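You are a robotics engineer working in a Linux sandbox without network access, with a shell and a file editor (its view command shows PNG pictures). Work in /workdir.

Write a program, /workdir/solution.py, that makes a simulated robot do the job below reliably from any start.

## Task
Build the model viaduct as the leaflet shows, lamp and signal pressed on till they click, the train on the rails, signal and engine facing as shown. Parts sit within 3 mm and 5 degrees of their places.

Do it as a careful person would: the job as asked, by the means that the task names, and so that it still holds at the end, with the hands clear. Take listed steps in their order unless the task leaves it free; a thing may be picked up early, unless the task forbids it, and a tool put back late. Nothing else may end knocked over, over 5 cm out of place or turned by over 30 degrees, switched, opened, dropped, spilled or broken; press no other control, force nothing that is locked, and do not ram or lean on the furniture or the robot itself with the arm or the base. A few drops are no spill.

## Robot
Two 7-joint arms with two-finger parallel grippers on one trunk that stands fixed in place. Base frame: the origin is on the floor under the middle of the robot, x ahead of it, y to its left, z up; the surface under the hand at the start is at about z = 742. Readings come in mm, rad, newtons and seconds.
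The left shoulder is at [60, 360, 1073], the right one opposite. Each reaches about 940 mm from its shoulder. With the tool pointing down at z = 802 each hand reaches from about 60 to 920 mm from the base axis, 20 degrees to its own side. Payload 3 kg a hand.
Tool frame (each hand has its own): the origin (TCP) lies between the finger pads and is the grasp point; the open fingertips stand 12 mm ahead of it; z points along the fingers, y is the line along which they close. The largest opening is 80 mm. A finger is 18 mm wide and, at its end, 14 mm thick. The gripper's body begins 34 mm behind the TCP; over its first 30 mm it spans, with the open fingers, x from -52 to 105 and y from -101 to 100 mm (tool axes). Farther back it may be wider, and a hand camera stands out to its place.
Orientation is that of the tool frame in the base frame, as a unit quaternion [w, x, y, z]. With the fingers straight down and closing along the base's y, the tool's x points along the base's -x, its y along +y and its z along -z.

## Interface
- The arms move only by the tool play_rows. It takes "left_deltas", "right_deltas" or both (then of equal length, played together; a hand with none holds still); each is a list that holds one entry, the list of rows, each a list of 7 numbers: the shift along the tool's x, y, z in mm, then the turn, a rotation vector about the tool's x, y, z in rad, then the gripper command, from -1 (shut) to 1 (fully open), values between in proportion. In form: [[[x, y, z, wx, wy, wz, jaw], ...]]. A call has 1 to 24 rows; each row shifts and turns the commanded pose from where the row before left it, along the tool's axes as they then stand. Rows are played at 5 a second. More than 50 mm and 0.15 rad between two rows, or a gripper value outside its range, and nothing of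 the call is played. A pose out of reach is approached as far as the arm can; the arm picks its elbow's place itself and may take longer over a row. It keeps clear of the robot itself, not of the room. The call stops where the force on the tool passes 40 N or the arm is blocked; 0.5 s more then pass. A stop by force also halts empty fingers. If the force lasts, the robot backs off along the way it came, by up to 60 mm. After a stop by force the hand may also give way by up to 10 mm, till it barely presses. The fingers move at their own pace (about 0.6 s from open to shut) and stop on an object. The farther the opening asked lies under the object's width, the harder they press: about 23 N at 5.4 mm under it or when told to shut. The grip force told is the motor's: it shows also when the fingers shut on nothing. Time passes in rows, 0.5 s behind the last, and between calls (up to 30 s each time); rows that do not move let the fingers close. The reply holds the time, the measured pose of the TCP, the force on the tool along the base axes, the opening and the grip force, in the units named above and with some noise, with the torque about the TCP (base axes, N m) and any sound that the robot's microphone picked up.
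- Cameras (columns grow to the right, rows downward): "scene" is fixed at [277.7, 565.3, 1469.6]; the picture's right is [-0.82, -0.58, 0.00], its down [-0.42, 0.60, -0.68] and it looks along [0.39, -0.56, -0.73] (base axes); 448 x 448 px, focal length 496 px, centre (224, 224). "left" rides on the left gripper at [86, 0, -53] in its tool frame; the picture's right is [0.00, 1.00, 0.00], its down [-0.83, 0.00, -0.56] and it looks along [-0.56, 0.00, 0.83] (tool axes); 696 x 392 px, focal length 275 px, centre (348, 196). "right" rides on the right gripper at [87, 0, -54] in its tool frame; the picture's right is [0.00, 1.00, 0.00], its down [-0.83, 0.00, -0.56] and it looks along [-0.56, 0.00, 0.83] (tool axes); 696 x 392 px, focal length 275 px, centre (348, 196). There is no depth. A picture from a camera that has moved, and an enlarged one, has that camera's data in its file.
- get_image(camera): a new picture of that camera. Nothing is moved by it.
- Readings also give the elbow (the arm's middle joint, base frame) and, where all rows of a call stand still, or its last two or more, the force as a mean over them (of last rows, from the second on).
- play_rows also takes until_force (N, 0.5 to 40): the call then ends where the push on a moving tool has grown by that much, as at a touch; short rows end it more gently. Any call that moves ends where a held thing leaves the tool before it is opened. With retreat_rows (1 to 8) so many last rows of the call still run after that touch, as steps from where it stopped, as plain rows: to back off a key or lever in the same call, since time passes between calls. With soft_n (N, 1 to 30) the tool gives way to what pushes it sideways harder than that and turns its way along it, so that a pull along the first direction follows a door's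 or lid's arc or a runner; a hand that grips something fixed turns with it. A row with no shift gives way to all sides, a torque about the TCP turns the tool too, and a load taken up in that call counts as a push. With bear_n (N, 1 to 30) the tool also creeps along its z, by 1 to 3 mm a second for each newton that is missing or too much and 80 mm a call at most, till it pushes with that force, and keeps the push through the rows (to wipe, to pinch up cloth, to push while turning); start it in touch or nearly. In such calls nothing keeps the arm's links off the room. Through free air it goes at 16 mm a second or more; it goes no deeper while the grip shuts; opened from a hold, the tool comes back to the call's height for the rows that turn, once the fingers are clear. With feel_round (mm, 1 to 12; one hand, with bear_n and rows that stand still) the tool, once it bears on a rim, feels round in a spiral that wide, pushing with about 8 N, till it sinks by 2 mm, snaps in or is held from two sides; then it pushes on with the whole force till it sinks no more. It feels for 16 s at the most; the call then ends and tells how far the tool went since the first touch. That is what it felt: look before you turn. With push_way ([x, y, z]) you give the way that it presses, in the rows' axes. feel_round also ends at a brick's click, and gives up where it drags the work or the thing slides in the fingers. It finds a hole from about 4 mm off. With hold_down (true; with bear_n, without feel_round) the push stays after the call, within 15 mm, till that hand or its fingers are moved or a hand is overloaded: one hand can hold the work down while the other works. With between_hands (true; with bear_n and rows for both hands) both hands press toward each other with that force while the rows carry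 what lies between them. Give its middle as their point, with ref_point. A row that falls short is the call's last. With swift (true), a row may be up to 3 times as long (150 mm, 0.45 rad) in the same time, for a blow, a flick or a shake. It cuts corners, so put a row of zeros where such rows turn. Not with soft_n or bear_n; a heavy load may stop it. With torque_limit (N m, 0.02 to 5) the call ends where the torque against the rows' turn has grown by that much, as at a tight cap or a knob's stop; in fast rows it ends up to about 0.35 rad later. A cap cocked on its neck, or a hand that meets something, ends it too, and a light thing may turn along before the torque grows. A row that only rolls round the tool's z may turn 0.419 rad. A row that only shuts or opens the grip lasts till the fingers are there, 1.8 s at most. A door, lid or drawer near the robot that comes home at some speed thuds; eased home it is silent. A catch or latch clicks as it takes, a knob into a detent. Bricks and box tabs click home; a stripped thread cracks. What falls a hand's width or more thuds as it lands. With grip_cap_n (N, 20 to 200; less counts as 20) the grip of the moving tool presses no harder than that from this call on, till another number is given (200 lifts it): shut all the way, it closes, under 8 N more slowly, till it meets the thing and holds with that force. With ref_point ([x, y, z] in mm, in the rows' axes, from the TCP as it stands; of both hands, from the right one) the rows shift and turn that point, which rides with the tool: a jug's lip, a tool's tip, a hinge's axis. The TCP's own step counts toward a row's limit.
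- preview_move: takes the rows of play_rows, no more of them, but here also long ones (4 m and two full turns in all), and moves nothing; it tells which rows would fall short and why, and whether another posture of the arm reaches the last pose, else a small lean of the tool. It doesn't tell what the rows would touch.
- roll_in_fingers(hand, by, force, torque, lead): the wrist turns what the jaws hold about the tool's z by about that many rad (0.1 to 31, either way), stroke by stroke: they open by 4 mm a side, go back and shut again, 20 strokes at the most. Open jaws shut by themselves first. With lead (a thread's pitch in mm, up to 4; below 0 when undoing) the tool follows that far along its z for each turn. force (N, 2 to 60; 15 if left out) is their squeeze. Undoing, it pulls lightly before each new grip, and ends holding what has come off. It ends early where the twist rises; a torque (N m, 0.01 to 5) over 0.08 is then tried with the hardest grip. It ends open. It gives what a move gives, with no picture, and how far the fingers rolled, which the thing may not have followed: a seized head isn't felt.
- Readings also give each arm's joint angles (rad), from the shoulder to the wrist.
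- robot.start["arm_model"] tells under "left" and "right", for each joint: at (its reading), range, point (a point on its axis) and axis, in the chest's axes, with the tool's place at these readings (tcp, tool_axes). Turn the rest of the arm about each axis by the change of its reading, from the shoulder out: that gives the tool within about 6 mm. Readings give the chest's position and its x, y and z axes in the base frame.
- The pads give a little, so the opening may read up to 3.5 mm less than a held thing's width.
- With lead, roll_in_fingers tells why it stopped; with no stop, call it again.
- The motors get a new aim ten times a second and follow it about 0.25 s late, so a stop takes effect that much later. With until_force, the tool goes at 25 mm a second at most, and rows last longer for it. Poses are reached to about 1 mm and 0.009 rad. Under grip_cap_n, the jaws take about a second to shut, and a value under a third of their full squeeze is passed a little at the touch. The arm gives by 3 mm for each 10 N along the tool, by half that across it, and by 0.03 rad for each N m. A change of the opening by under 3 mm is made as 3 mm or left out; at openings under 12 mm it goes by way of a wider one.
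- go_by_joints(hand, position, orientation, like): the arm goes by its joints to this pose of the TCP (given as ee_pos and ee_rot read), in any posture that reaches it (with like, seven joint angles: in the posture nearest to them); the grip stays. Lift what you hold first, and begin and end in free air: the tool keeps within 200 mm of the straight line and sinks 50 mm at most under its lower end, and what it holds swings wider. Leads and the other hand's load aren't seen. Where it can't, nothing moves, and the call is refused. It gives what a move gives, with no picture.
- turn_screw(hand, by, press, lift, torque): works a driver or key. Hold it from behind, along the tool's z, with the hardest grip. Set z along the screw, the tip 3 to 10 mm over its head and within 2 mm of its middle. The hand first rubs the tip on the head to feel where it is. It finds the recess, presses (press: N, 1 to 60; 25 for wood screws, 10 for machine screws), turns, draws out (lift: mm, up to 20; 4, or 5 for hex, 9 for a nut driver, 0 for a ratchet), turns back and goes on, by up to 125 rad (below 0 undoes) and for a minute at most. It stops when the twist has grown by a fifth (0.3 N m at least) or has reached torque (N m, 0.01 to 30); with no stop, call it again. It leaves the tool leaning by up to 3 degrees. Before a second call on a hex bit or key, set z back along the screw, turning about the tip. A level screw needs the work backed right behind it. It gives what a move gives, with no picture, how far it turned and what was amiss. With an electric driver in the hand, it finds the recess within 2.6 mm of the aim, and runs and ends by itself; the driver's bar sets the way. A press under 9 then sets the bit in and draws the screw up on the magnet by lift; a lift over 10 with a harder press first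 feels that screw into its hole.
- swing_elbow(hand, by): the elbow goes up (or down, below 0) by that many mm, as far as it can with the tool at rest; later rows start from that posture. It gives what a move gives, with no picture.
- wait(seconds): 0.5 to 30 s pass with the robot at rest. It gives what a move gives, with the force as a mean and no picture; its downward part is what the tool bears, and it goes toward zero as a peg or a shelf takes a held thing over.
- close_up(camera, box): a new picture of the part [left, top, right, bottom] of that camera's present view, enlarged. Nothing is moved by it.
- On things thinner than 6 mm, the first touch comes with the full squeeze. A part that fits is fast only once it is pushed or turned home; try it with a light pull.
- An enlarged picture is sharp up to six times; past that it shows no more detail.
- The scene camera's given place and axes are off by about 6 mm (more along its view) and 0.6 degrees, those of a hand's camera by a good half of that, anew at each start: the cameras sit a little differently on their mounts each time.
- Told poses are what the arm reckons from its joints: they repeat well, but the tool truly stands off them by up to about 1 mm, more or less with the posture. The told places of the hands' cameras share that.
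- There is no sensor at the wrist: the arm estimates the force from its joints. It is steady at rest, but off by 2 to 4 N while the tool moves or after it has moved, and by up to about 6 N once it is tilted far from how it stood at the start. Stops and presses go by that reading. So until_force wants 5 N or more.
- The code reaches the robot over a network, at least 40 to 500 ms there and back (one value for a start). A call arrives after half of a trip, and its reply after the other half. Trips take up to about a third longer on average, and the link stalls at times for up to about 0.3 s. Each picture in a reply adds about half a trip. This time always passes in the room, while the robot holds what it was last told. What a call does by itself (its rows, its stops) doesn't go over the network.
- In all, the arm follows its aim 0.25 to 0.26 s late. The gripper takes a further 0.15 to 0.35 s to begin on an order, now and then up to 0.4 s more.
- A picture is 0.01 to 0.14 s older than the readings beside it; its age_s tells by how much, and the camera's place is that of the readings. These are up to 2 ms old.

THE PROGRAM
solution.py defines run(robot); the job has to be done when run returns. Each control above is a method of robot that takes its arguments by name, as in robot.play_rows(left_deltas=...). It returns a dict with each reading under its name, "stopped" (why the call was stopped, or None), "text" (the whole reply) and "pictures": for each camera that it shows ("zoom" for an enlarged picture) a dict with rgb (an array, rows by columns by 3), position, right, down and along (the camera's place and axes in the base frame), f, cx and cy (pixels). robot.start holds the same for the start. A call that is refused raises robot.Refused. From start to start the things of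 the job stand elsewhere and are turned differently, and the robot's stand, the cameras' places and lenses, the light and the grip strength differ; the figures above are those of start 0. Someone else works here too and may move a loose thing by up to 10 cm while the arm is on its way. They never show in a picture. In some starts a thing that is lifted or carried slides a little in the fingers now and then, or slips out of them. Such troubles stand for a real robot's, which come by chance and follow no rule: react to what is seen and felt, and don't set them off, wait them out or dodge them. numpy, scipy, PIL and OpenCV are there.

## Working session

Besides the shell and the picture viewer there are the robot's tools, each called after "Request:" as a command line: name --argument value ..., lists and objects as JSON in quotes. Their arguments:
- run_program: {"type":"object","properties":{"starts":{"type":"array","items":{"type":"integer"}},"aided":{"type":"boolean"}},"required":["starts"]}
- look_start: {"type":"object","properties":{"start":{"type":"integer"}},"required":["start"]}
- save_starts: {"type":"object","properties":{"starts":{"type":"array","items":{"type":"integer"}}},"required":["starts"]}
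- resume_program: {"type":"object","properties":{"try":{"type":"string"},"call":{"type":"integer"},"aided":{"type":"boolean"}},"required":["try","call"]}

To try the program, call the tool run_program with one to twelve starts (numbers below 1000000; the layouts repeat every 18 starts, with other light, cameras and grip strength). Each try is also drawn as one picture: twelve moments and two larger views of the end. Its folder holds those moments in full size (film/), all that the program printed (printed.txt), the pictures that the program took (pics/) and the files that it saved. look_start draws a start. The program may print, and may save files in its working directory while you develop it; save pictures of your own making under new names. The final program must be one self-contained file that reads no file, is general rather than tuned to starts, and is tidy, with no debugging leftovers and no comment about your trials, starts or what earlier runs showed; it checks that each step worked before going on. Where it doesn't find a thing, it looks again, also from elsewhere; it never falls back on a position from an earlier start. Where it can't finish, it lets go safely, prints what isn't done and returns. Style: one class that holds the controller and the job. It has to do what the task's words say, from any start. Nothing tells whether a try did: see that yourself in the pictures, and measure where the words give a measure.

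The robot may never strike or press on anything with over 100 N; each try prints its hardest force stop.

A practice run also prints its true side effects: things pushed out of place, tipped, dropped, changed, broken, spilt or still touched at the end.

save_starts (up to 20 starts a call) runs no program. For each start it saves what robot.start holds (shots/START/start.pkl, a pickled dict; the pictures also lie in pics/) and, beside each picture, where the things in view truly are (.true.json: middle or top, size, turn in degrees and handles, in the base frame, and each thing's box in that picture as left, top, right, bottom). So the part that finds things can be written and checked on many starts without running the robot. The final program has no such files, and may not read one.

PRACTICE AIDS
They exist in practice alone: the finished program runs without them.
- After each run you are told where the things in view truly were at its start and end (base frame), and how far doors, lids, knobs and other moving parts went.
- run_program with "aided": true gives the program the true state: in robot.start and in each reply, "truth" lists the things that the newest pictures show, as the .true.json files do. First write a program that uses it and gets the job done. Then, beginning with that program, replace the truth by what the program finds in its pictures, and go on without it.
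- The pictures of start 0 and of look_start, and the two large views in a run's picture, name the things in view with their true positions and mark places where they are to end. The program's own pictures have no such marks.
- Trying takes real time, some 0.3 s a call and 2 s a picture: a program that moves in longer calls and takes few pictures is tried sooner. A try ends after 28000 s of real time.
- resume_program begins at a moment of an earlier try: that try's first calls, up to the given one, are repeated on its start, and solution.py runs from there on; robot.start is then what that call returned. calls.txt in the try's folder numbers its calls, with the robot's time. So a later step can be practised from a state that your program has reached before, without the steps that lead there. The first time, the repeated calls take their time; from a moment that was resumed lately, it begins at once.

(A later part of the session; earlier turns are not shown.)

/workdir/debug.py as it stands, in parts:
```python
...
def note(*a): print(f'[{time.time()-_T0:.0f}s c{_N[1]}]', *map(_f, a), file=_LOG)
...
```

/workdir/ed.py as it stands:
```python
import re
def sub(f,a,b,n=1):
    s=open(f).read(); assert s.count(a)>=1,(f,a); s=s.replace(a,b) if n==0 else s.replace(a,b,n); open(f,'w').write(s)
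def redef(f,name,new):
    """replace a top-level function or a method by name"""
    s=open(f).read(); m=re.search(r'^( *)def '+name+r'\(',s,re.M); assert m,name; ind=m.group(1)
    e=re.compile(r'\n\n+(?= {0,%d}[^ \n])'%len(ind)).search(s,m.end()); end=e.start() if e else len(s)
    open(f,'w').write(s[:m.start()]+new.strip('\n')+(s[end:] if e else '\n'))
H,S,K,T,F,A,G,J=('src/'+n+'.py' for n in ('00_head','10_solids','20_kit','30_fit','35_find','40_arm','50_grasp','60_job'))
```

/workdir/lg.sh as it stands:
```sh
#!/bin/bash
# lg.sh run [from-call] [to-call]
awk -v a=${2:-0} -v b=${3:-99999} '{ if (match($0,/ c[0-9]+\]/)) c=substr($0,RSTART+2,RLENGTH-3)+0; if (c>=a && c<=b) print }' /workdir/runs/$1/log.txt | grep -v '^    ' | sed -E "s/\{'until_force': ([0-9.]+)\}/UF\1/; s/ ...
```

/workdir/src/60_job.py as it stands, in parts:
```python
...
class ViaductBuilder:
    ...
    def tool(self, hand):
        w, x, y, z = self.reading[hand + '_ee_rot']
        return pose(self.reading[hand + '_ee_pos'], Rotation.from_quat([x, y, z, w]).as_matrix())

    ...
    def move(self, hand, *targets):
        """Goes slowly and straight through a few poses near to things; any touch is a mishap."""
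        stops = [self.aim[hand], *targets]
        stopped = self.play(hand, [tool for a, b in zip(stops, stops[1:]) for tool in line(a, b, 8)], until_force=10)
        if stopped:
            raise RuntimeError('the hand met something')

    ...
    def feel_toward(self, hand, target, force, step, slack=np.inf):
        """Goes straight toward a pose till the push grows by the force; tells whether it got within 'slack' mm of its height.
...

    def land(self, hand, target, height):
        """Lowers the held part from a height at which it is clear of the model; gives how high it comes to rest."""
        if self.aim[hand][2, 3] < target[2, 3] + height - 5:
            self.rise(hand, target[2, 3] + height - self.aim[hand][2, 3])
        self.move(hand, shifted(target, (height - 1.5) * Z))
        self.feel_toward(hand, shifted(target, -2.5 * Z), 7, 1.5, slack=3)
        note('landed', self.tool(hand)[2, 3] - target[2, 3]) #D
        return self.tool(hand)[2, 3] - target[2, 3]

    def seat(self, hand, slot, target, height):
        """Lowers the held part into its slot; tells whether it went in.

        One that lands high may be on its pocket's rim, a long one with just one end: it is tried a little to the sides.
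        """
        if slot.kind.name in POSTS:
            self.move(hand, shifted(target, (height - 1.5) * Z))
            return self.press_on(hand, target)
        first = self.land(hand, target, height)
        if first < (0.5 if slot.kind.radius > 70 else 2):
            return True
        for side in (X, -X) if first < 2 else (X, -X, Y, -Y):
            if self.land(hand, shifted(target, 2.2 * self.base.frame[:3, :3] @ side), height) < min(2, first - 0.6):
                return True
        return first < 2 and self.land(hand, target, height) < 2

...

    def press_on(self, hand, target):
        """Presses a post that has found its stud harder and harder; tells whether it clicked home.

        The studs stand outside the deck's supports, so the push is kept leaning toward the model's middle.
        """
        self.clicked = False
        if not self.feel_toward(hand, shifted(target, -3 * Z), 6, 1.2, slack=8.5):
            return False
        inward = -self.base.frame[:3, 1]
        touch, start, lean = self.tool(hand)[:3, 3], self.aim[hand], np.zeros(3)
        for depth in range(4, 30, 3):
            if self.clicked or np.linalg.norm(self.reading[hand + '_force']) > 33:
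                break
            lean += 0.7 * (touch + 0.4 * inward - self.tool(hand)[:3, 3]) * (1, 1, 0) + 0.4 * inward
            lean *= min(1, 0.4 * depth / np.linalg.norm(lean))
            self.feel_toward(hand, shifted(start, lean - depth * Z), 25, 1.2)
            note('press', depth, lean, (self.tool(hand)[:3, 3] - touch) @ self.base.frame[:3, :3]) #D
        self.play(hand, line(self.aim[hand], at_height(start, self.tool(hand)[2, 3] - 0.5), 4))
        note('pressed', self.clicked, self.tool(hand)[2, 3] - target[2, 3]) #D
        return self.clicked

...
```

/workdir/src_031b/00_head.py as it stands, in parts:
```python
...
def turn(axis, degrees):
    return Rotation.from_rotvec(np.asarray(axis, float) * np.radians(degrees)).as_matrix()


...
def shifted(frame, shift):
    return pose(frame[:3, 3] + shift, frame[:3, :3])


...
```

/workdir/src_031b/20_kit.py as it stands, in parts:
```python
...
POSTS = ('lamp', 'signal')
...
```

```bash
cd /workdir; for s in 37 46 55 52; do echo == $s; W=150 ./lg.sh 032_start$s | grep -E 'MISHAP|leant|Error|passed|closely|pressed'; done
```

```text
== 37
[c393] pressed True 0.23
[c434] pressed True 0.13
== 46
[c126] MISHAP the pier slipped out of the fingers
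[c325] MISHAP the parapet slipped out of the fingers
[c400] pressed True -1.08
[c436] pressed True 0.76
[c453] MISHAP the wagon slipped out of the fingers
== 55
[c332] MISHAP the lamp slipped out of the fingers
[c389] pressed True -0.51
[c430] pressed True 0.53
[c451] MISHAP the wagon slipped out of the fingers
== 52
[c71] play r 1 t=198 [744.2 -32. 759.9] err [-0.7 1.2 1.4] 0.35 F [1.2, 1.3, 1.2] gap 7.60 el 1155 STOP1: the force on the tool passed its limit 
[c71] MISHAP the fingers missed the lamp
[c87] play l 1 t=267 [747.4 -43. 762.7] err [ 0.8 -1.1 4.7] 0.20 F [-3.1, 2.8, 2.9] gap 0.00 el 1133 STOP1: the force on the tool passed its limit a 
[c87] MISHAP the fingers missed the lamp
[c106] closely lamp [753.4 -48.2 748.7] 4 [0.0, 0.82] <773.2,-62.5,751.2 yaw-78.1 tilt93.2>
[c303] MISHAP the deck is not where it was
[c450] pressed True -0.43
[c474] MISHAP the signal is not where it was
[c496] closely signal [312.7 -96.1 747.3] 4 [0.0, 0.63] <314.8,-68.7,750.8 yaw3.2 tilt96.5>
[c542] MISHAP the signal does not go in
[c566] closely signal [429. -1.2 769.8] 4 [0.0, 0.53] <425.9,-3.0,743.0 yaw-149.6 tilt0.0>
[c598] MISHAP the signal does not go in
[c626] closely signal [510.1 180.1 770. ] 4 [0.0, 0.75] <506.3,181.0,742.7 yaw30.0 tilt0.3>
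[c644] pressed True -0.18
[c716] closely wagon [630.4 -33.8 876. ] 4 [0.0, 0.47, 0.4] <630.0,-34.2,862.5 yaw-91.9 tilt0.4>
```

```bash
cd /workdir; W=190 ./lg.sh 032_start52 62 72; echo ...;  W=190 ./lg.sh 032_start52 81 88; echo ...; W=175 ./lg.sh 032_start52 515 543; echo; W=175 ./lg.sh 032_start52 630 650
```

```text
[c62] play l 13 UF5 t=147 [378.9 -73. 756.3] err [ 0. -0.3 0. ] 0.34 F [-0.5, -0.3, 1.0] gap 57.70 el 1289 STOP9
[c63] play l 1 t=148 [378.9 -73. 756.4] err [ 0. -0.3 0.1] 0.34 F [-0.5, -0.1, 1.2] gap 79.80 el 1289 
[c64] play l 7 t=150 [379.1 -72.6 802.1] err [0.2 0.2 0.8] 0.33 F [0.8, 1.3, -1.9] gap 79.80 el 1315 
[c64] state 270
[c64] PLAN lamp right cost 47.36 w 4.60 lean 24 24 from <740.3,-64.6,750.0 yaw-107.3 tilt94.4> to <398.2,-276.3,748.3 yaw102.7 tilt94.4>
[c65] play r 1 t=181 [ 380.2 -479.8 1060.5] err [0.3 0.2 0.2] 0.43 F [-0.6, 1.2, -0.7] gap 59.90 el 1370 
[c66] play l 19 t=186 [ 380.1 481. 1057.8] err [ 0.1 1. -2.2] 0.38 F [0.7, 0.5, -1.1] gap 79.80 el 1375 
[c67] play r 24 t=192 [743.7 -31.9 807.8] err [-1.4 1.5 -0.4] 0.49 F [0.9, 1.5, -0.7] gap 59.90 el 1184 
[c68] loose v23 lamp 0.95 <740.4,-64.4,750.1 yaw-108.7 tilt94.1> d [-0.2 0.3 0.2] [0.3 0. 0.6]
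[c69] play r 4 UF10 t=193 [743.5 -32.3 793.7] err [-1.3 1. 0.2] 0.21 F [-1.4, 1.5, 0.7] gap 59.90 el 1178 
[c70] play r 9 UF7 t=196 [743.6 -32.9 758.4] err [-1.3 0.3 -0.1] 0.21 F [0.7, 2.6, 1.1] gap 59.90 el 1155 
[c71] play r 1 t=198 [744.2 -32. 759.9] err [-0.7 1.2 1.4] 0.35 F [1.2, 1.3, 1.2] gap 7.60 el 1155 STOP1: the force on the tool passed its limit 
[c71] MISHAP the fingers missed the lamp
[c72] play r 1 t=199 [744.2 -32.2 759.8] err [-0.4 0.5 0.7] 0.21 F [1.0, 1.1, 0.5] gap 16.80 el 1155 
...
[c81] play r 24 t=255 [ 400.2 -454.9 1056.4] err [-0.7 -0.2 -0.9] 0.36 F [0.8, 1.6, 0.0] gap 16.80 el 1379 
[c82] play r 2 t=256 [ 380.3 -480.8 1058.9] err [ 0.3 -0.8 -1.1] 0.43 F [1.9, 2.3, -0.8] gap 16.80 el 1373 
[c83] play l 21 t=261 [748.1 -43.1 809.6] err [ 0.8 -0.1 1.4] 0.39 F [0.8, 0.9, -0.2] gap 41.70 el 1165 
[c84] loose v27 lamp 0.94 <761.7,-68.9,750.3 yaw-64.1 tilt93.8> d [-0.7 1.2 -0.2] [0.4 0.2 0.6]
[c85] play l 4 UF10 t=263 [746.5 -42. 794.3] err [-0. 0. 1.3] 0.31 F [0.8, 1.4, 1.6] gap 41.70 el 1155 
[c86] play l 10 UF7 t=266 [746.5 -42.5 759.3] err [-0.1 -0.6 1.3] 0.20 F [0.8, 1.2, 0.8] gap 41.70 el 1132 
[c87] play l 1 t=267 [747.4 -43. 762.7] err [ 0.8 -1.1 4.7] 0.20 F [-3.1, 2.8, 2.9] gap 0.00 el 1133 STOP1: the force on the tool passed its limit a 
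[c87] MISHAP the fingers missed the lamp
[c88] play l 1 t=268 [747.3 -43. 762.6] err [ 0.4 -0.7 0.8] 0.20 F [-1.2, 1.5, -0.8] gap 10.10 el 1133 
...
[c515] play l 1 t=1255 [425.1 -12.3 824.7] err [-0.2 0. -0.3] 0.14 F [3.1, -0.4, -0.5] gap 16.80 el 1191 
[c516] play l 19 t=1260 [426.8 -0.6 821. ] err [ 0.2 -0.2 0.3] 0.24 F [1.1, 2.9, -0.5] gap 16.80 el 1329 
[c517] loose v112 signal 0.80 <426.0,-0.1,740.3 yaw-179.8 tilt0.5> d [0.2 0.3 0.3] [-0.1 -0.6 0.1]
[c518] play l 4 UF10 t=1262 [427.1 -0.5 806.1] err [ 0.3 -0.4 0.1] 0.25 F [1.3, 1.6, -0.3] gap 16.80 el 1322 
[c519] play l 9 UF7 t=1264 [427.2 0.1 772. ] err [0.4 0.2 1. ] 0.32 F [2.3, 1.8, -0.2] gap 16.80 el 1304 
[c520] play l 1 t=1266 [427.2 0.1 772.1] err [0.4 0.2 1.1] 0.32 F [2.2, 1.8, -0.2] gap 3.90 el 1304 
[c521] play l 5 t=1267 [426.8 0.6 796.2] err [-0.1 0.6 -0.3] 0.32 F [0.9, -0.3, -3.9] gap 3.90 el 1318 
[c522] play l 24 t=1273 [ 590.4 -170.3 919.5] err [ 0.4 0.1 -0.2] 0.12 F [-0.3, 1.2, -2.4] gap 3.90 el 1258 
[c523] load v113 signal 0.82 <590.7,-171.1,888.3 yaw-91.5 tilt0.2> d [0.1 0.3 0.5] [-0.3 0.2 0.3]
[c523] site v113 asm 0.83 <628.4,-69.8,741.8 yaw-92.4 tilt0.2> d [ 0. 0.1 -0.1] [-0.1 0.2 -0.2]
[c524] play l 7 t=1276 [ 645.2 -171.9 912.1] err [ 0.2 0.3 -0.1] 0.47 F [1.0, 2.6, -0.3] gap 3.90 el 1211 
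[c525] play l 5 UF10 t=1278 [ 645.1 -172.3 900.2] err [0.1 0.1 0. ] 0.23 F [1.2, 0.9, -0.5] gap 3.90 el 1206 
[c526] load v114 signal 0.81 <645.9,-173.1,868.8 yaw-92.3 tilt0.4> d [ 0. 0.1 -0. ] [ 0.2 0. -0.3]
[c526] site v114 asm 0.83 <628.4,-70.5,741.3 yaw-92.4 tilt0.3> d [-0.1 -0. -0.2] [-0.2 0.3 -0.1]
[c526] miss [0.6 0.6 0.1]
[c527] play l 1 UF10 t=1279 [ 644.7 -172.9 898.3] err [ 0.1 -0.1 -0.4] 0.39 F [1.5, 1.0, -0.1] gap 3.90 el 1205 
[c528] play l 15 UF6 t=1282 [ 644.8 -172.8 894.6] err [ 0.2 -0. 0. ] 0.39 F [-0.6, 1.5, 0.8] gap 3.90 el 1203 STOP9
[c529] play l 11 UF6 t=1284 [ 645.4 -172.6 894.2] err [0.8 0.2 0. ] 0.48 F [0.4, 1.2, 0.2] gap 3.90 el 1203 STOP6
[c530] play l 4 t=1285 [ 644.6 -172.7 907.7] err [0. 0.1 0.5] 0.48 F [0.6, 2.1, -0.5] gap 3.90 el 1208 
[c531] play l 2 UF10 t=1286 [ 645.3 -172.2 900.5] err [0.2 0.5 0.5] 0.41 F [0.9, 1.8, 1.6] gap 3.90 el 1206 
[c532] load v115 signal 0.78 <646.2,-173.0,869.2 yaw-92.5 tilt0.4> d [-0. 0.1 0. ] [-0.1 -0. -0.1]
[c532] site v115 asm 0.75 <628.7,-70.9,741.1 yaw-92.3 tilt0.3> d [-0. -0.2 -0.2] [-0.1 0.1 -0.1]
[c532] miss [0.7 1.3 0.8]
[c533] play l 1 UF10 t=1288 [ 644.8 -173.9 897.8] err [ 0.4 -0.1 0. ] 0.26 F [0.6, 2.3, 0.2] gap 3.90 el 1206 
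[c534] play l 15 UF6 t=1290 [ 644.7 -173.8 894.7] err [ 0.3 -0. 0. ] 0.26 F [1.0, 1.9, 0.8] gap 3.90 el 1204 STOP9
[c535] play l 12 UF6 t=1292 [ 645. -173.7 894.7] err [0.6 0.1 0. ] 0.26 F [1.4, 2.1, 0.5] gap 3.90 el 1204 STOP6
[c536] play l 4 t=1294 [ 644.5 -173.3 907.7] err [0.1 0.5 0. ] 0.26 F [1.2, 1.3, -1.6] gap 3.90 el 1211 
[c537] play l 5 UF10 t=1295 [ 645.1 -173.2 899.9] err [-0.1 -0.1 0.2] 0.23 F [0.9, 1.6, -0.8] gap 3.90 el 1206 
[c538] load v116 signal 0.84 <645.7,-173.8,868.7 yaw-91.8 tilt0.4> d [-0. -0.1 0. ] [-0.2 0.1 0.3]
[c538] site v116 asm 0.80 <628.5,-70.6,741.2 yaw-92.3 tilt0.3> d [-0.1 -0. -0.2] [-0.2 0.2 -0.1]
[c538] miss [0.4 0.1 0.1]
[c539] play l 1 UF10 t=1297 [ 645. -173.3 898.1] err [-0.1 -0.2 -0.1] 0.25 F [2.3, 1.6, -0.8] gap 3.90 el 1205 
[c540] play l 15 UF6 t=1299 [ 645.1 -173.1 894.8] err [ 0. -0. 0.] 0.25 F [1.6, 1.6, 1.2] gap 3.90 el 1204 STOP9
[c541] play l 12 UF6 t=1301 [ 645.4 -172.8 894.4] err [0.3 0.3 0. ] 0.41 F [1.9, 2.5, -0.6] gap 3.90 el 1204 STOP7
[c542] play l 4 t=1303 [ 645.2 -172.8 907.2] err [ 0.1 0.3 -0.2] 0.33 F [-0.5, 2.2, -1.8] gap 3.90 el 1207 
[c542] MISHAP the signal does not go in
[c543] play l 5 t=1304 [ 644.8 -172.9 932.3] err [-0.3 0.1 -0. ] 0.20 F [1.5, 2.4, -3.3] gap 3.90 el 1217 

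[c630] play r 4 UF10 t=1548 [506.6 181.3 808.3] err [-1.6 0.4 -0.5] 0.28 F [0.0, 0.9, -2.2] gap 17.10 el 1170 
[c631] play r 10 UF7 t=1551 [507.3 180.8 774. ] err [-0.9 -0.1 0.2] 0.28 F [0.0, -0.6, -2.4] gap 17.10 el 1151 
[c632] play r 1 t=1552 [507.4 180.7 774.1] err [-0.8 -0.2 0.3] 0.28 F [0.0, -0.5, -2.3] gap 3.90 el 1151 
[c633] play r 5 t=1554 [507.8 180.9 798.8] err [-0.1 0.1 -0.1] 0.28 F [0.0, 1.0, -2.5] gap 3.90 el 1165 
[c634] play r 24 t=1560 [ 479.9 -157.4 849.6] err [-0. 0. -0.2] 0.20 F [0.0, 0.7, -4.2] gap 3.90 el 1369 
[c635] play r 8 t=1562 [ 592.2 -171.9 918.3] err [ 0.1 0.1 -0.2] 0.28 F [0.3, 1.3, -1.9] gap 3.90 el 1358 
[c636] load v137 signal 0.84 <592.4,-171.4,887.0 yaw-91.3 tilt0.1> d [-0.3 -0.5 -0.1] [-0. -0. 0.2]
[c636] site v137 asm 0.84 <628.7,-70.3,742.8 yaw-92.0 tilt0.0> d [-0. 0. 0.] [-0.1 -0. -0. ]
[c637] play r 7 t=1564 [ 647.6 -173.3 913. ] err [0.6 0.3 0.1] 0.36 F [0.1, 1.7, -1.5] gap 3.90 el 1334 
[c638] play r 5 UF10 t=1566 [ 647. -173.5 901.4] err [-0.1 0.2 0.7] 0.35 F [0.1, 0.5, -3.7] gap 3.90 el 1330 
[c639] load v138 signal 0.86 <647.1,-173.3,870.1 yaw-91.6 tilt0.1> d [0. 0. 0.] [ 0.2 -0.1 0.1]
[c639] site v138 asm 0.74 <628.6,-69.8,743.5 yaw-91.9 tilt0.1> d [-0. 0.1 0.1] [ 0.1 -0. 0. ]
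[c639] miss [0.7 0.4 0.3]
[c640] play r 1 UF10 t=1568 [ 646.2 -174.2 899.8] err [-0.3 -0.2 0.3] 0.19 F [-0.4, 0.5, -2.9] gap 3.90 el 1330 
[c641] play r 15 UF6 t=1571 [ 646.5 -174. 889.2] err [ 0. -0. 0.] 0.19 F [0.8, 1.5, -0.9] gap 3.90 el 1326 STOP14
[c642] play r 6 UF25 t=1573 [ 646.6 -174.3 888.9] err [ 0.8 -0.3 3.7] 0.21 F [1.2, 1.2, 5.7] gap 3.90 el 1325 
[c642] press 4 [-0.7 0. -0. ] [ 0.3 0.1 -0.3]
[c643] play r 5 UF25 t=1575 [ 646.6 -174.4 887.7] err [ 1.6 -0.7 5.5] 0.21 F [0.5, 1.5, 9.2] gap 3.90 el 1325 heard: snap
[c643] press 7 [-1.4 0.3 -0. ] [ 0.4 0.1 -1.5]
[c644] play r 4 t=1576 [ 646.6 -174.4 887.8] err [ 0.1 -0.4 0.6] 0.12 F [0.3, 1.8, 0.5] gap 3.90 el 1325 
[c644] pressed True -0.18
[c645] play r 1 t=1578 [ 646.6 -174.1 887. ] err [ 0.1 0.1 -0.4] 0.12 F [0.5, 2.5, -0.8] gap 17.10 el 1325 
[c646] play r 7 t=1580 [ 646.8 -174.8 932. ] err [ 0.3 -0.7 -0.3] 0.12 F [0.2, -0.7, -2.1] gap 17.10 el 1342 
[c647] built v139 signal 0.96 <646.9,-174.0,857.7 yaw-92.2 tilt0.4> d [ 0.3 -0.5 0.3] [ 0.2 -0.1 -0.3]
[c647] state 297
[c648] play r 16 t=1584 [ 379.7 -480.4 1059.7] err [-0.3 -0.4 -0.3] 0.53 F [1.5, 1.3, -2.6] gap 17.10 el 1375 
[c649] play l 14 t=1587 [621.8 7.4 988.1] err [ 0.8 0.5 -4.2] 0.91 F [2.1, 2.3, -1.7] gap 17.10 el 1298 
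```

```bash
cd /workdir; cat src/40_arm.py src/50_grasp.py
```

```text
# ---------------------------------------------------------------- the arm's reach

def make_arm(model, chest):
    """The joints of one arm in the base frame, at the readings that the robot gives with them."""
    return SimpleNamespace(at=np.array(model['at']), limits=np.array(model['range']),
                           points=apply(chest, model['point']), axes=unit(np.array(model['axis']) @ chest[:3, :3].T),
                           tool=chest @ pose(model['tcp'], np.array(model['tool_axes']).T))


def forward(arm, angles):
    """Joint points, joint axes and the tool's position and axes for rows of joint angles."""
    rotation = np.tile(np.eye(3), (len(angles), 1, 1))
    shift = np.zeros((len(angles), 3))
    points, axes = [], []
    for point, axis, change in zip(arm.points, arm.axes, (angles - arm.at).T):
        points.append(rotation @ point + shift)
        axes.append(rotation @ axis)
        cross = np.cross(np.eye(3), axis)
        change = change[:, None, None]
        rotation = rotation @ (np.eye(3) + np.sin(change) * cross + (1 - np.cos(change)) * (cross @ cross))
        shift = points[-1] - rotation @ point
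    return np.stack(points, 1), np.stack(axes, 1), rotation @ arm.tool[:3, 3] + shift, rotation @ arm.tool[:3, :3]


def solve_arm(arm, tools):
    """Elbow-up joint angles for tool poses, and the room (rad) left to the joint limits: below zero out of reach."""
    tools = np.asarray(tools)
    low, high = arm.limits.T.copy()
    low[3] = STRETCHED_ELBOW
    angles = np.tile(ELBOW_UP, (len(tools), 1))
    wrist = tools[:, :3, 3] - 200 * tools[:, :3, 2] - arm.points[0]
    own = forward(arm, angles[:1])[2][0] - arm.points[0]
    angles[:, 0] += (np.arctan2(wrist[:, 1], wrist[:, 0]) - np.arctan2(own[1], own[0])) * np.sign(arm.axes[0, 2])
    for step in range(30):
        points, axes, position, rotation = forward(arm, angles)
        lean = np.cross(rotation[:, :, 2], tools[:, :3, 2])
        error = np.hstack([(tools[:, :3, 3] - position) / 300, lean])
        tilting = axes - rotation[:, None, :, 2] * (axes @ rotation[:, :, 2:])
        jacobian = np.concatenate([np.cross(axes, position[:, None] - points) / 300, tilting], 2)[:, :6]
        ease = -angles[:, :6] * [0, 0, 0.4, 0, 0.03, 0] * (step < 22)
        error -= np.einsum('nji,nj->ni', jacobian, ease)
        gram = jacobian.transpose(0, 2, 1) @ jacobian + 0.003 * np.eye(6)
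        change = ease + (jacobian @ np.linalg.solve(gram, error[..., None]))[..., 0]
        angles[:, :6] = (angles[:, :6] + change.clip(-0.4, 0.4)).clip(low[:6], high[:6])
    points, axes, position, rotation = forward(arm, angles)
    sine = (np.cross(rotation[:, :, 0], tools[:, :3, 0]) * axes[:, 6]).sum(1)
    middle = (low[6] + high[6]) / 2
    roll = angles[:, 6] + np.arctan2(sine, (rotation[:, :, 0] * tools[:, :3, 0]).sum(1))
    angles[:, 6] = (roll - middle + np.pi) % (2 * np.pi) - np.pi + middle
    miss = np.linalg.norm(tools[:, :3, 3] - position, axis=1) + 100 * np.linalg.norm(
        tools[:, :3, 2] - rotation[:, :, 2], axis=1)
    room = np.minimum(angles - low, high - angles).min(1)
    return angles, np.where(miss < 2, room, -1.0), points


# ---------------------------------------------------------------- grasps and ways

# Per kind, best first: the axis along which the jaws close, the middle of the gripped faces, the width there,
# how far the fingertips reach past that middle, and how far toward the camera a long part is taken off its middle.
GRIPS = {
    'abutment': [(X, (5.45, 0, 76), 13, 9, 0), (Y, (5.45, 0, 76), 35.9, 9, 0), (Y, (-1, 0, 54.5), 44, 8, 0),
                 (X, (-1, 0, 54.5), 30, 8, 0), (Y, (0, 0, 30), 35.8, 8, 0), (X, (0, 0, 30), 23.8, 8, 0)],
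    'pier': [(Y, (0, 0, 54.5), 44, 9, 0), (X, (0, 0, 54.5), 28, 9, 0), (Y, (0, 0, 30), 35.8, 7, 0), (X, (0, 0, 30), 19.8, 9, 0)],
    'hut': [(X, (0, 0, 17), 30, 8, 0), (Y, (0, 0, 17), 20.5, 8, 0)],
    'arch': [(Y, (0, 0, 34), 36, 10, 0), (X, (0, 0, 27), 69, 8, 0), (Y, (0, 0, 27), 36, 9, 24), (Y, (0, 0, 27), 36, 9, -24)],
    'deck': [(Y, (0, 0, 10), 58.2, 7, 18), (Y, (0, 0, 10), 58.2, 7, 0), (Y, (0, 0, 10), 58.2, 7, 34)],
    'track': [(Y, (0, 0, 7), 24.2, 2.2, 30), (Y, (0, 0, 7), 24.2, 2.2, 45), (Y, (0, 0, 7), 24.2, 2.2, 15)],
    'parapet': [(Y, (0, 0, 15.5), 8.2, 3, 18), (Y, (0, 0, 15.5), 8.2, 3, 34), (Y, (0, 0, 15.5), 8.2, 3, 0)],
    'wagon': [(Y, (0, 0, 19), 23.9, 6, 0), (X, (0, 0, 18), 44.4, 6, 0)],
    'engine': [(Y, (-3, 0, 20), 24.2, 7, 0), (X, (0, 0, 20), 53.5, 7, 0)],
}
POST_WIDTH = 4.6
MOST_ROLL = 0.55
RELIEF_CORNER = np.array([-100, -900])


def make_grasp(frame, width, cost, from_top=False):
    """A grasp: the tool's pose in the part's frame, the width held, the opening to come and go with, and a cost.

    'taking' is the tool's pose before the fingers shut; it differs where they are to turn the part as they do.
    """
    return SimpleNamespace(frame=frame, taking=frame, width=width, opening=min(80, max(17, round(width + 9))),
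                           cost=cost, from_top=from_top)


def grasp_from(axis, angle, middle, width, depth, ahead=0, cost=0.0):
    """The grasp that closes along an axis and comes from an angle about it off the part's top."""
    approach = turn(axis, angle) @ -Z
    rotation = np.column_stack([np.cross(axis, approach), axis, approach])
    cosine = max(abs(approach[2]), np.hypot(*approach[:2]))
    tips = middle + ahead * np.sign(rotation[0, 0]) * X + approach * (depth - 9 * np.sqrt(max(0, 1 - cosine ** 2))) / cosine
    return make_grasp(pose(tips - 12 * approach, rotation), width, cost, approach[2] < -0.85)


def grasps_of(kind, frame):
    """The usual grasps of a part, which now has the given pose, in which the hand touches it with the pads alone."""
    grasps = [grasp_from(side * axis, side * angle, middle, width, depth, ahead, 0.4 * rank)
              for rank, (axis, middle, width, depth, ahead) in enumerate(GRIPS.get(kind.name, ()))
              for side in (1, -1) for angle in range(0, 360, 15)]
    if kind.name in POSTS:
        grasps += [grasp_from(turn(Z, heading) @ Y, angle, 27 * Z, POST_WIDTH, 10.2)
                   for heading in range(0, 360, 45) for angle in (0, -15, 15, -30, 30)]
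        if frame[2, 2] < 0.7:
            grasps += grasps_of_lying_post(frame[2, :3])
    return [grasp for grasp in grasps if gap_between(HAND_BODY, grasp.frame, kind.skin, 4) > 3
            and gap_between(fingers(round(grasp.width) + 3), grasp.frame, kind.skin, 1) > 0.05]


def grasps_of_lying_post(up):
    """By the shaft, by the foot, and askew by the shaft so that the post swings round between the pads."""
    grasps = []
    for axis, side in product(unit(np.cross(Z, up)) * [[1], [-1]], (1, -1)):
        grasps += [grasp_from(axis, side * angle, 6 * Z, 15, 4) for angle in (45, 60, 75, 90)]
        for angle, z in product((*range(54, 67, 3), 75, 90), (26, 30, 34)):
            grasps.append(grasp_from(axis, side * angle, z * Z, POST_WIDTH, 3.6))
            grasps[-1].opening += 22 * (angle < 70)
        for angle, skew in product((60, 70, 80), (-60, -45, -30, 30, 45, 60)):
            grasp = grasp_from(axis, side * angle, 29 * Z, POST_WIDTH, 3.6, cost=9 + abs(skew) / 12)
            grasp.taking = twisted(grasp.frame, np.r_[0, 0, 0, np.radians(skew) * up], 29 * Z)
            grasp.opening = round(24 + 0.6 * abs(skew))
            grasps.append(grasp)
    return grasps


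def pinches_of(kind):
    """Makeshift grasps: between any two opposite faces, from all round, anywhere along the part, deep and shallow."""
    grasps, fine = [], face_samples(kind.solids, kind.planes, 2.0)
    for axis, angle in product((X, Y, Z), range(0, 360, 5)):
        approach = turn(axis, angle) @ np.roll(axis, 1)
        rotation = np.column_stack([np.cross(axis, approach), axis, approach])
        skin, faces, facing = kind.skin @ rotation, fine.points @ rotation, fine.normals @ axis
        for lever in (0, -4, 4, -8, 8, -13, 13, -20, 20, -30, 30, -42, 42, -54, 54):
            x = kind.centre @ rotation[:, 0] + lever
            strip, near = skin[np.abs(skin[:, 0] - x) < 10], np.abs(faces[:, 0] - x) < 8.5
            flanks = [faces[near & (sign * facing > 0.95)] for sign in (-1, 1)]
            for tips in strip[:, 2].min() + np.array([5, 9, 14, 20, 28]) if len(strip) else ():
                sides = np.sort(strip[strip[:, 2] < tips + 0.5, 1])[[0, -1]]
                touched = [flank[(np.abs(flank[:, 1] - y) < 1) & (np.abs(flank[:, 2] - tips + 10) < 9.5)] for flank, y in zip(flanks, sides)]
                area, width = 4 * min(map(len, touched)), sides[1] - sides[0]
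                if area > 20 and width < 72 and np.linalg.norm((touched[0].mean(0) - touched[1].mean(0))[::2]) < 4:
                    frame = pose(rotation @ (x, sides.mean(), tips - 12), rotation)
                    reach = np.linalg.norm((touched[0].mean(0) - kind.centre @ rotation)[::2])
                    grasps += [make_grasp(tool, width, 1.5 + reach / 25 + 120 / area) for tool in (frame, frame * (-1, -1, 1, 1))]
    return grasps


def ways_to_lie(kind):
    """The poses, about the origin, in which a part can safely be left on the table."""
    return [rest @ twin for rest in kind.rests for twin in kind.symmetry[:1 if abs(rest[2, 2]) > 0.9 else None]
            if (kind.corners @ rest[2, :3]).max() + rest[2, 3] < 100]


def best_for_each_move(kind, grasps, costs):
    """The best few grasps for each move between places, given by their rows of costs, and the part's ways to lie."""
    lying = [posture_costs(kind, shifted(rest, TABLE_Z * Z), grasps) for rest in ways_to_lie(kind)]
    own = np.array([grasp.cost for grasp in grasps])
    totals = (a + b + own for a, b in combinations([*costs, *lying], 2))
    return [grasps[i] for i in sorted({i for total in totals for i in np.argsort(total)[:4] if np.isfinite(total[i])})]


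def way_off(tool):
    """The direction nearest to straight up in which the open fingers slide off a part."""
    return unit(Z - tool[:3, 1] * tool[2, 1])


def crowding(tool, opening, cloud):
    """What it costs that the hand comes near the cloud on its way down to a pose; infinite if it may touch."""
    cost = 0.0
    for form, least, ample, rises in ((HAND_BODY, 3, 15, (0, 30)), (fingers(opening), 0.3, 5, (0, 12, 28))):
        gap = ample
        for rise in rises:
            gap = gap_between(form, shifted(tool, rise * way_off(tool)), cloud, gap)
            if gap < least:
                return np.inf
        cost += 4 * (1 - gap / ample) ** 2
    return cost


def share_hidden(tree, lens, points):
    """The share of the points that a cloud, given as a search tree, hides from a lens."""
    rays = lens + np.linspace(0, 0.8, 28)[:, None, None] * (points - lens)
    return np.isfinite(tree.query(rays, distance_upper_bound=2.8)[0]).any(0).mean()


def tools_for(frame, grasps):
    return frame @ np.array([grasp.frame for grasp in grasps]).reshape(-1, 4, 4)


def posture_costs(kind, frame, grasps):
    """What it costs, per grasp, that the hand leans and comes near the table; infinite where that goes too far."""
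    tools = tools_for(frame, grasps)
    lean = np.degrees(np.arccos((-tools[:, 2, 2]).clip(-1, 1)))
    sunk = min(0, height_over_table(kind, frame))
    headroom = height_over_table(HAND_BODY, tools) - sunk
    fair = (lean < 68) & (np.abs(tools[:, 2, 1]) < MOST_ROLL) & (headroom > 3.5)
    for i in np.flatnonzero(fair):
        fair[i] = height_over_table(fingers(grasps[i].opening), tools[i]) - sunk > 0.3
    return np.where(fair, (lean / 25) ** 2 + 4 * (1 - headroom / 15).clip(0) ** 2, np.inf)


def reach_costs(arm, tools):
    """What it costs that the arm nears its limits or twists its forearm, at tool poses or just above; infinite out of reach."""
    angles, room, joints = solve_arm(arm, np.concatenate([tools, tools + 50 * np.outer([0, 0, 1, 0], [0, 0, 0, 1])]))
    room = np.where(joints[:, 5, 0] > 270, room, -1).reshape(2, -1).min(0)
    twist = np.abs(angles[:, 4]).reshape(2, -1).max(0)
    return np.where(room > 0.06, 3 * (1 - room / 0.35).clip(0) ** 2 + 12 * (twist - 1.1).clip(0) ** 2, np.inf)


def grasp_costs(arms, kind, frame, grasps, cloud, seating=False):
    """The cost, per hand and grasp, of taking or leaving a part at a pose; infinite where that can't be done.

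    For seating a part the camera also has to see it from just above that pose.
    """
    tools = tools_for(frame, grasps)
    costs = np.tile(posture_costs(kind, frame, grasps), (len(arms), 1))
    fair = np.isfinite(costs[0])
    if not fair.any():
        return costs
    costs[:, fair] += [reach_costs(arm, tools[fair]) for arm in arms]
    cloud = cloud[np.linalg.norm(cloud - frame[:3, 3], axis=1) < 330 + kind.radius]
    tree = cKDTree(cloud) if seating else None
    skin = apply(shifted(frame, 12 * Z), kind.faces.points[::len(kind.faces.points) // 24])
    cloud = np.vstack([cloud, apply(frame, kind.skin)])
    for i in np.flatnonzero(np.isfinite(costs).any(0)):
        costs[:, i] += crowding(tools[i], grasps[i].opening, cloud)
        if seating and np.isfinite(costs[:, i]).any():
            costs[:, i] += 12 * share_hidden(tree, apply(tools[i], LENS) + 12 * Z, skin) ** 2
    return costs


def seating_cost(kind, grasp):
    """What it costs to seat a part with a grasp: the train and the posts are best held with the jaws across the viaduct."""
    across = grasp.frame[1, 1] ** 2
    if kind.name in POSTS:
        return 7 * (1 - across) if grasp.from_top else np.inf
    return np.inf if kind.name in TRAIN and across < 0.9 else 0


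def stages_at(spot, kind, frame, cloud):
    """The poses in which a part, which now has the given pose, could be left at a spot."""
    if kind.name in POSTS:
        middle = apply(frame, kind.centre)
        rests = [kind.rests[0], shifted(frame, -np.r_[middle[:2], TABLE_Z + height_over_table(kind, frame)])][:1 + (frame[2, 2] < 0.7)]
    else:
        rests = ways_to_lie(kind)
    stages = [pose(spot, turn(Z, heading)) @ rest for rest in rests for heading in range(0, 360, 30)]
    return [stage for stage in stages if gap_between(kind, stage, cloud, 20) >= 20 and apply(stage, kind.corners)[:, 0].min() > 330]


def part_way(start, end, share, spin=0):
    """The pose at a share of the straight way between two, with so many more full rolls of the tool on all of it."""
    rotation = Rotation.from_rotvec(share * rotation_between(start, end)).as_matrix()
    return pose(start[:3, 3] + share * (end[:3, 3] - start[:3, 3]), rotation @ start[:3, :3] @ turn(Z, share * 360 * spin))


def turn_on_way(start, end, spin):
    rotation = rotation_between(start, end)
    roll = 2 * np.pi * spin * unit(start[:3, 2] + end[:3, 2])
    return np.linalg.norm(rotation + roll) + 2 * abs(spin) * np.linalg.norm(np.cross(rotation, start[:3, 2]))


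def line(start, end, step=40.0, spin=0):
    """Poses, a row apart, from one pose to another; the first and the last row are gentler."""
    count = int(max(np.linalg.norm(end[:3, 3] - start[:3, 3]) / step, turn_on_way(start, end, spin) / 0.135)) + 1
    shares = np.cumsum([0.4, *[1] * count, 0.4] if count > 1 else [1])
    return [part_way(start, end, share, spin) for share in shares / shares[-1]]


def followable(arm, poses):
    """Whether the arm can go through the poses without meeting a joint's limit."""
    angles, room, _ = solve_arm(arm, poses)
    return room.min() > 0.02 and np.abs(np.diff(angles[:, 6])).max(initial=0) < 1


def keeps_clear(carried, tools, cloud, margin, height=0):
    """Whether the (shape, pose in the tool) pairs keep a margin from the cloud and a height over the table."""
    return all(height_over_table(form, tool @ place) > max(margin, height) and gap_between(form, tool @ place, cloud, margin) >= margin
               for tool in tools for form, place in carried)


def at_height(frame, z):
    return shifted(frame, (z - frame[2, 3]) * Z)


def way_over(arm, start, end, carried, cloud, floor, step):
    """Poses that lead up, across and down, as low as what is carried keeps clear; across above 'floor' if possible."""
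    for (margin, height), z in product(((18, floor), (18, 0), (6, 0)), range(int(min(start[2, 3], end[2, 3])), 1130, 15)):
        first, last = (at_height(frame, max(z, frame[2, 3])) for frame in (start, end))
        for spin in (0, 1, -1) if keeps_clear(carried, (first, last), cloud, margin, height) else ():
            across = line(first, last, 20, spin)
            if followable(arm, [start, first, *across, end]):
                if keeps_clear(carried, across, cloud, margin, height):
                    legs = [(start, first, 0), (first, last, spin), (last, end, 0)]
                    return [tool for a, b, rolls in legs if not np.allclose(a, b) for tool in line(a, b, step, rolls)]
                break
    return None


def relief_of(cloud):
    """The height of whatever stands within about 10 mm of each 5 mm cell, the cells counted from RELIEF_CORNER."""
    relief = np.full((280, 360), TABLE_Z)
    np.maximum.at(relief, tuple(np.rint((cloud[:, :2] - RELIEF_CORNER) / 5).astype(int).clip(0, (279, 359)).T), cloud[:, 2])
    return ndimage.maximum_filter(relief, 5)


def touching_heights(relief, skin, spots):
    """The height of the tool, over each of the spots, at which points that lie about it as given touch the relief."""
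    cells, which = np.unique(np.rint(skin[:, :2] / 5).astype(int) @ (relief.shape[1], 1), return_inverse=True)
    lowest = np.full(len(cells), np.inf)
    np.minimum.at(lowest, which, skin[:, 2])
    under = np.rint((spots - RELIEF_CORNER) / 5).astype(int) @ (relief.shape[1], 1)
    return (relief.take(under[..., None] + cells, mode='clip') - lowest).max(-1)


def best_bends(arm, start, end, spin, skin, relief, mat):
    """Two spots, between which the tool turns, for a way that passes over little and keeps off the table's edges."""
    ends = np.array([start[:2, 3], end[:2, 3]])
    low, high = ends.min(0) - 200, ends.max(0) + 200
    grid = np.stack(np.meshgrid(*map(np.arange, low, high, (10, 10)), indexing='ij'), -1)
    angle = turn_on_way(start, end, spin)
    lifts = np.array([touching_heights(relief, skin @ part_way(start, end, share, spin)[:3, :3].T, grid)
                      for share in np.linspace(0, 1, 2 + int(angle / 0.3))])
    edge = (grid[..., 1] - mat[3] + 130).clip(0) + (np.maximum(mat[0] - 130, 390) - grid[..., 0]).clip(0)
    risks = lifts - lifts.min((1, 2), keepdims=True) + 20 + edge / 2

    def leg(a, b, turned):
        total = 0
        for share, stage in zip(np.linspace(0, 1, 30), np.linspace(*turned, 30)):
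            i, j = np.moveaxis(((a + share * (b - a) - low) / 10 + 0.5).astype(int), -1, 0)
            total = total + risks[round(stage * (len(risks) - 1)), i, j]
        return total * np.maximum(np.linalg.norm(b - a, axis=-1), 130 * angle * np.ptp(turned))

    spots = np.vstack([ends, grid[1:-1:3, 1:-1:3].reshape(-1, 2)])
    first, last = (spots[np.isfinite(reach_costs(arm, np.array([pose((*spot, frame[2, 3]), frame[:3, :3]) for spot in spots])))
                         | (np.arange(len(spots)) == own)] for own, frame in enumerate((start, end)))
    total = leg(ends[0], first, (0, 0))[:, None] + leg(first[:, None], last, (0, 1)) + leg(last, ends[1], (1, 1))
    i, j = np.unravel_index(total.argmin(), total.shape)
    return first[i], last[j]


def low_way(arm, start, end, skin, cloud, mat, room):
    """Poses that carry points of the tool round things rather than over them, 'room' mm above what lies beneath."""
    spin = next((spin for spin in (0, 1, -1) if np.abs(np.diff(solve_arm(arm, [start, *line(start, end, 40, spin)])[0][:, 6])).max() < 1), 0)
    relief = relief_of(cloud)
    bends = [pose((*spot, 0), frame[:3, :3]) for spot, frame in zip(best_bends(arm, start, end, spin, skin, relief, mat), (start, end))]
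    stops = [at_height(start, 0), *bends, at_height(end, 0)]
    way = stops[:1] + [tool for a, b, rolls in zip(stops, stops[1:], (0, spin, 0)) if not np.allclose(a, b) for tool in line(a, b, 20, rolls)]
    needs = room + np.array([touching_heights(relief, skin @ tool[:3, :3].T, tool[:2, 3]) for tool in way])
    needs = ndimage.maximum_filter1d(needs, 3)
    needs[[0, -1]] = np.maximum(needs[[0, -1]], (start[2, 3], end[2, 3]))
    rows = np.arange(len(way))
    way = [at_height(tool, z) for tool, z in zip(way, (needs - 22 * np.abs(rows[:, None] - rows)).max(1))]
    return [*line(start, way[0], 22), *way[1:], *line(way[-1], end, 22)]


def hands_apart(a, b, margin):
    """Whether the hands keep a margin from each other in two grasps of one part, and on their ways to and from them."""
    return all(gap_between(form, near.frame @ pose(-back * Z), apply(far.frame, hand_skin(far.opening)), margin) >= margin
               for back in (0, 30) for near, far in ((a, b), (b, a)) for form in (HAND_BODY, fingers(near.opening)))


def varied(grasps, costs):
    """The cheapest grasp, as (cost, grasp), of each place along the part, lean along it, and side of the camera."""
    best = {}
    for i in np.argsort(-costs):
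        frame = grasps[i].frame
        if np.isfinite(costs[i]):
            best[round(frame[0, 3] / 10), round(4 * frame[0, 2]), frame[0, 0] > 0] = costs[i], grasps[i]
    return list(best.values())


def meeting_pose(arms, kind, grasps, cloud):
    """A pose of a part before the robot in which the left and the right hand can hold it with the given grasps."""
    wrists = [-grasp.frame[:3, 2] for grasp in grasps]
    half = np.degrees(np.arccos(np.clip(wrists[0] @ wrists[1], -1, 1))) / 2
    if not 3 < half < 87:
        return None
    rotation = Rotation.align_vectors([turn(X, -half) @ Z, turn(X, half) @ Z], wrists)[0].as_matrix()
    middle = (grasps[0].frame[:3, 3] + grasps[1].frame[:3, 3]) / 2
    frames = np.array([pose((x, 0, TABLE_Z + height), turn(Y, -tilt) @ rotation) @ pose(-middle)
                       for height in range(60, 300, 40) for x in (460, 520, 580) for tilt in (0, 25, 50)])
    costs = frames[:, 2, 3] / 40 + sum(reach_costs(arm, frames @ grasp.frame @ pose(-back * Z))
                                       for arm, grasp in zip(arms, grasps) for back in (0, 60))
    carried = [(kind, pose()), *((form, grasp.frame) for grasp in grasps for form in (HAND_BODY, fingers(grasp.opening)))]
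    return next((frames[i] for i in np.argsort(costs) if np.isfinite(costs[i]) and keeps_clear(carried, [frames[i]], cloud, 20)), None)


def looking_at(point, heading, slant, distance, mount):
    """The tool pose whose camera looks at a point along a heading, 'slant' degrees off straight down."""
    axes = turn(Z, heading) @ turn(Y, -slant) @ np.column_stack([Y, X, -Z])
    return pose(point - distance * axes[:, 2], axes) @ inverse(mount)
```

```bash
cd /workdir; cat > e76.py <<'EOF'
from ed import *
sub(J,"    def land(self, hand, target, height):","    def land(self, hand, target, height, force=7, step=1.5, slack=3):")
sub(J,"self.feel_toward(hand, shifted(target, -2.5 * Z), 7, 1.5, slack=3)","self.feel_toward(hand, shifted(target, -2.5 * Z), force, step, slack)")
sub(J,"""        One that lands high may be on its pocket's rim, a long one with just one end: it is tried a little to the sides.
        \"\"\"
        if slot.kind.name in POSTS:
            self.move(hand, shifted(target, (height - 1.5) * Z))
            return self.press_on(hand, target)
""","""        One that lands high is on top of its stud or on its pocket's rim, a long one maybe with just one end:
        it is tried a little to the sides.
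        \"\"\"
        if slot.kind.name in POSTS:
            self.clicked = False
            sides = [0 * X, *(turn(Z, heading) @ X for heading in (0, 180, 60, 240, 120, 300))]
            landings = (self.land(hand, shifted(target, 1.3 * side), height, 6, 1.2, 8) for side in sides)
            return any(landing < 5.5 for landing in landings) and self.press_on(hand)
""")
sub(J,"    def press_on(self, hand, target):","    def press_on(self, hand):")
sub(J,"""        self.clicked = False
        if not self.feel_toward(hand, shifted(target, -3 * Z), 6, 1.2, slack=8.5):
            return False
        inward""","""        inward""")
sub(J,"note('pressed', self.clicked, self.tool(hand)[2, 3] - target[2, 3]) #D","note('pressed', self.clicked, self.tool(hand)[2, 3] - touch[2]) #D")
EOF
python e76.py; python build.py
```

```text
2511 lines
```

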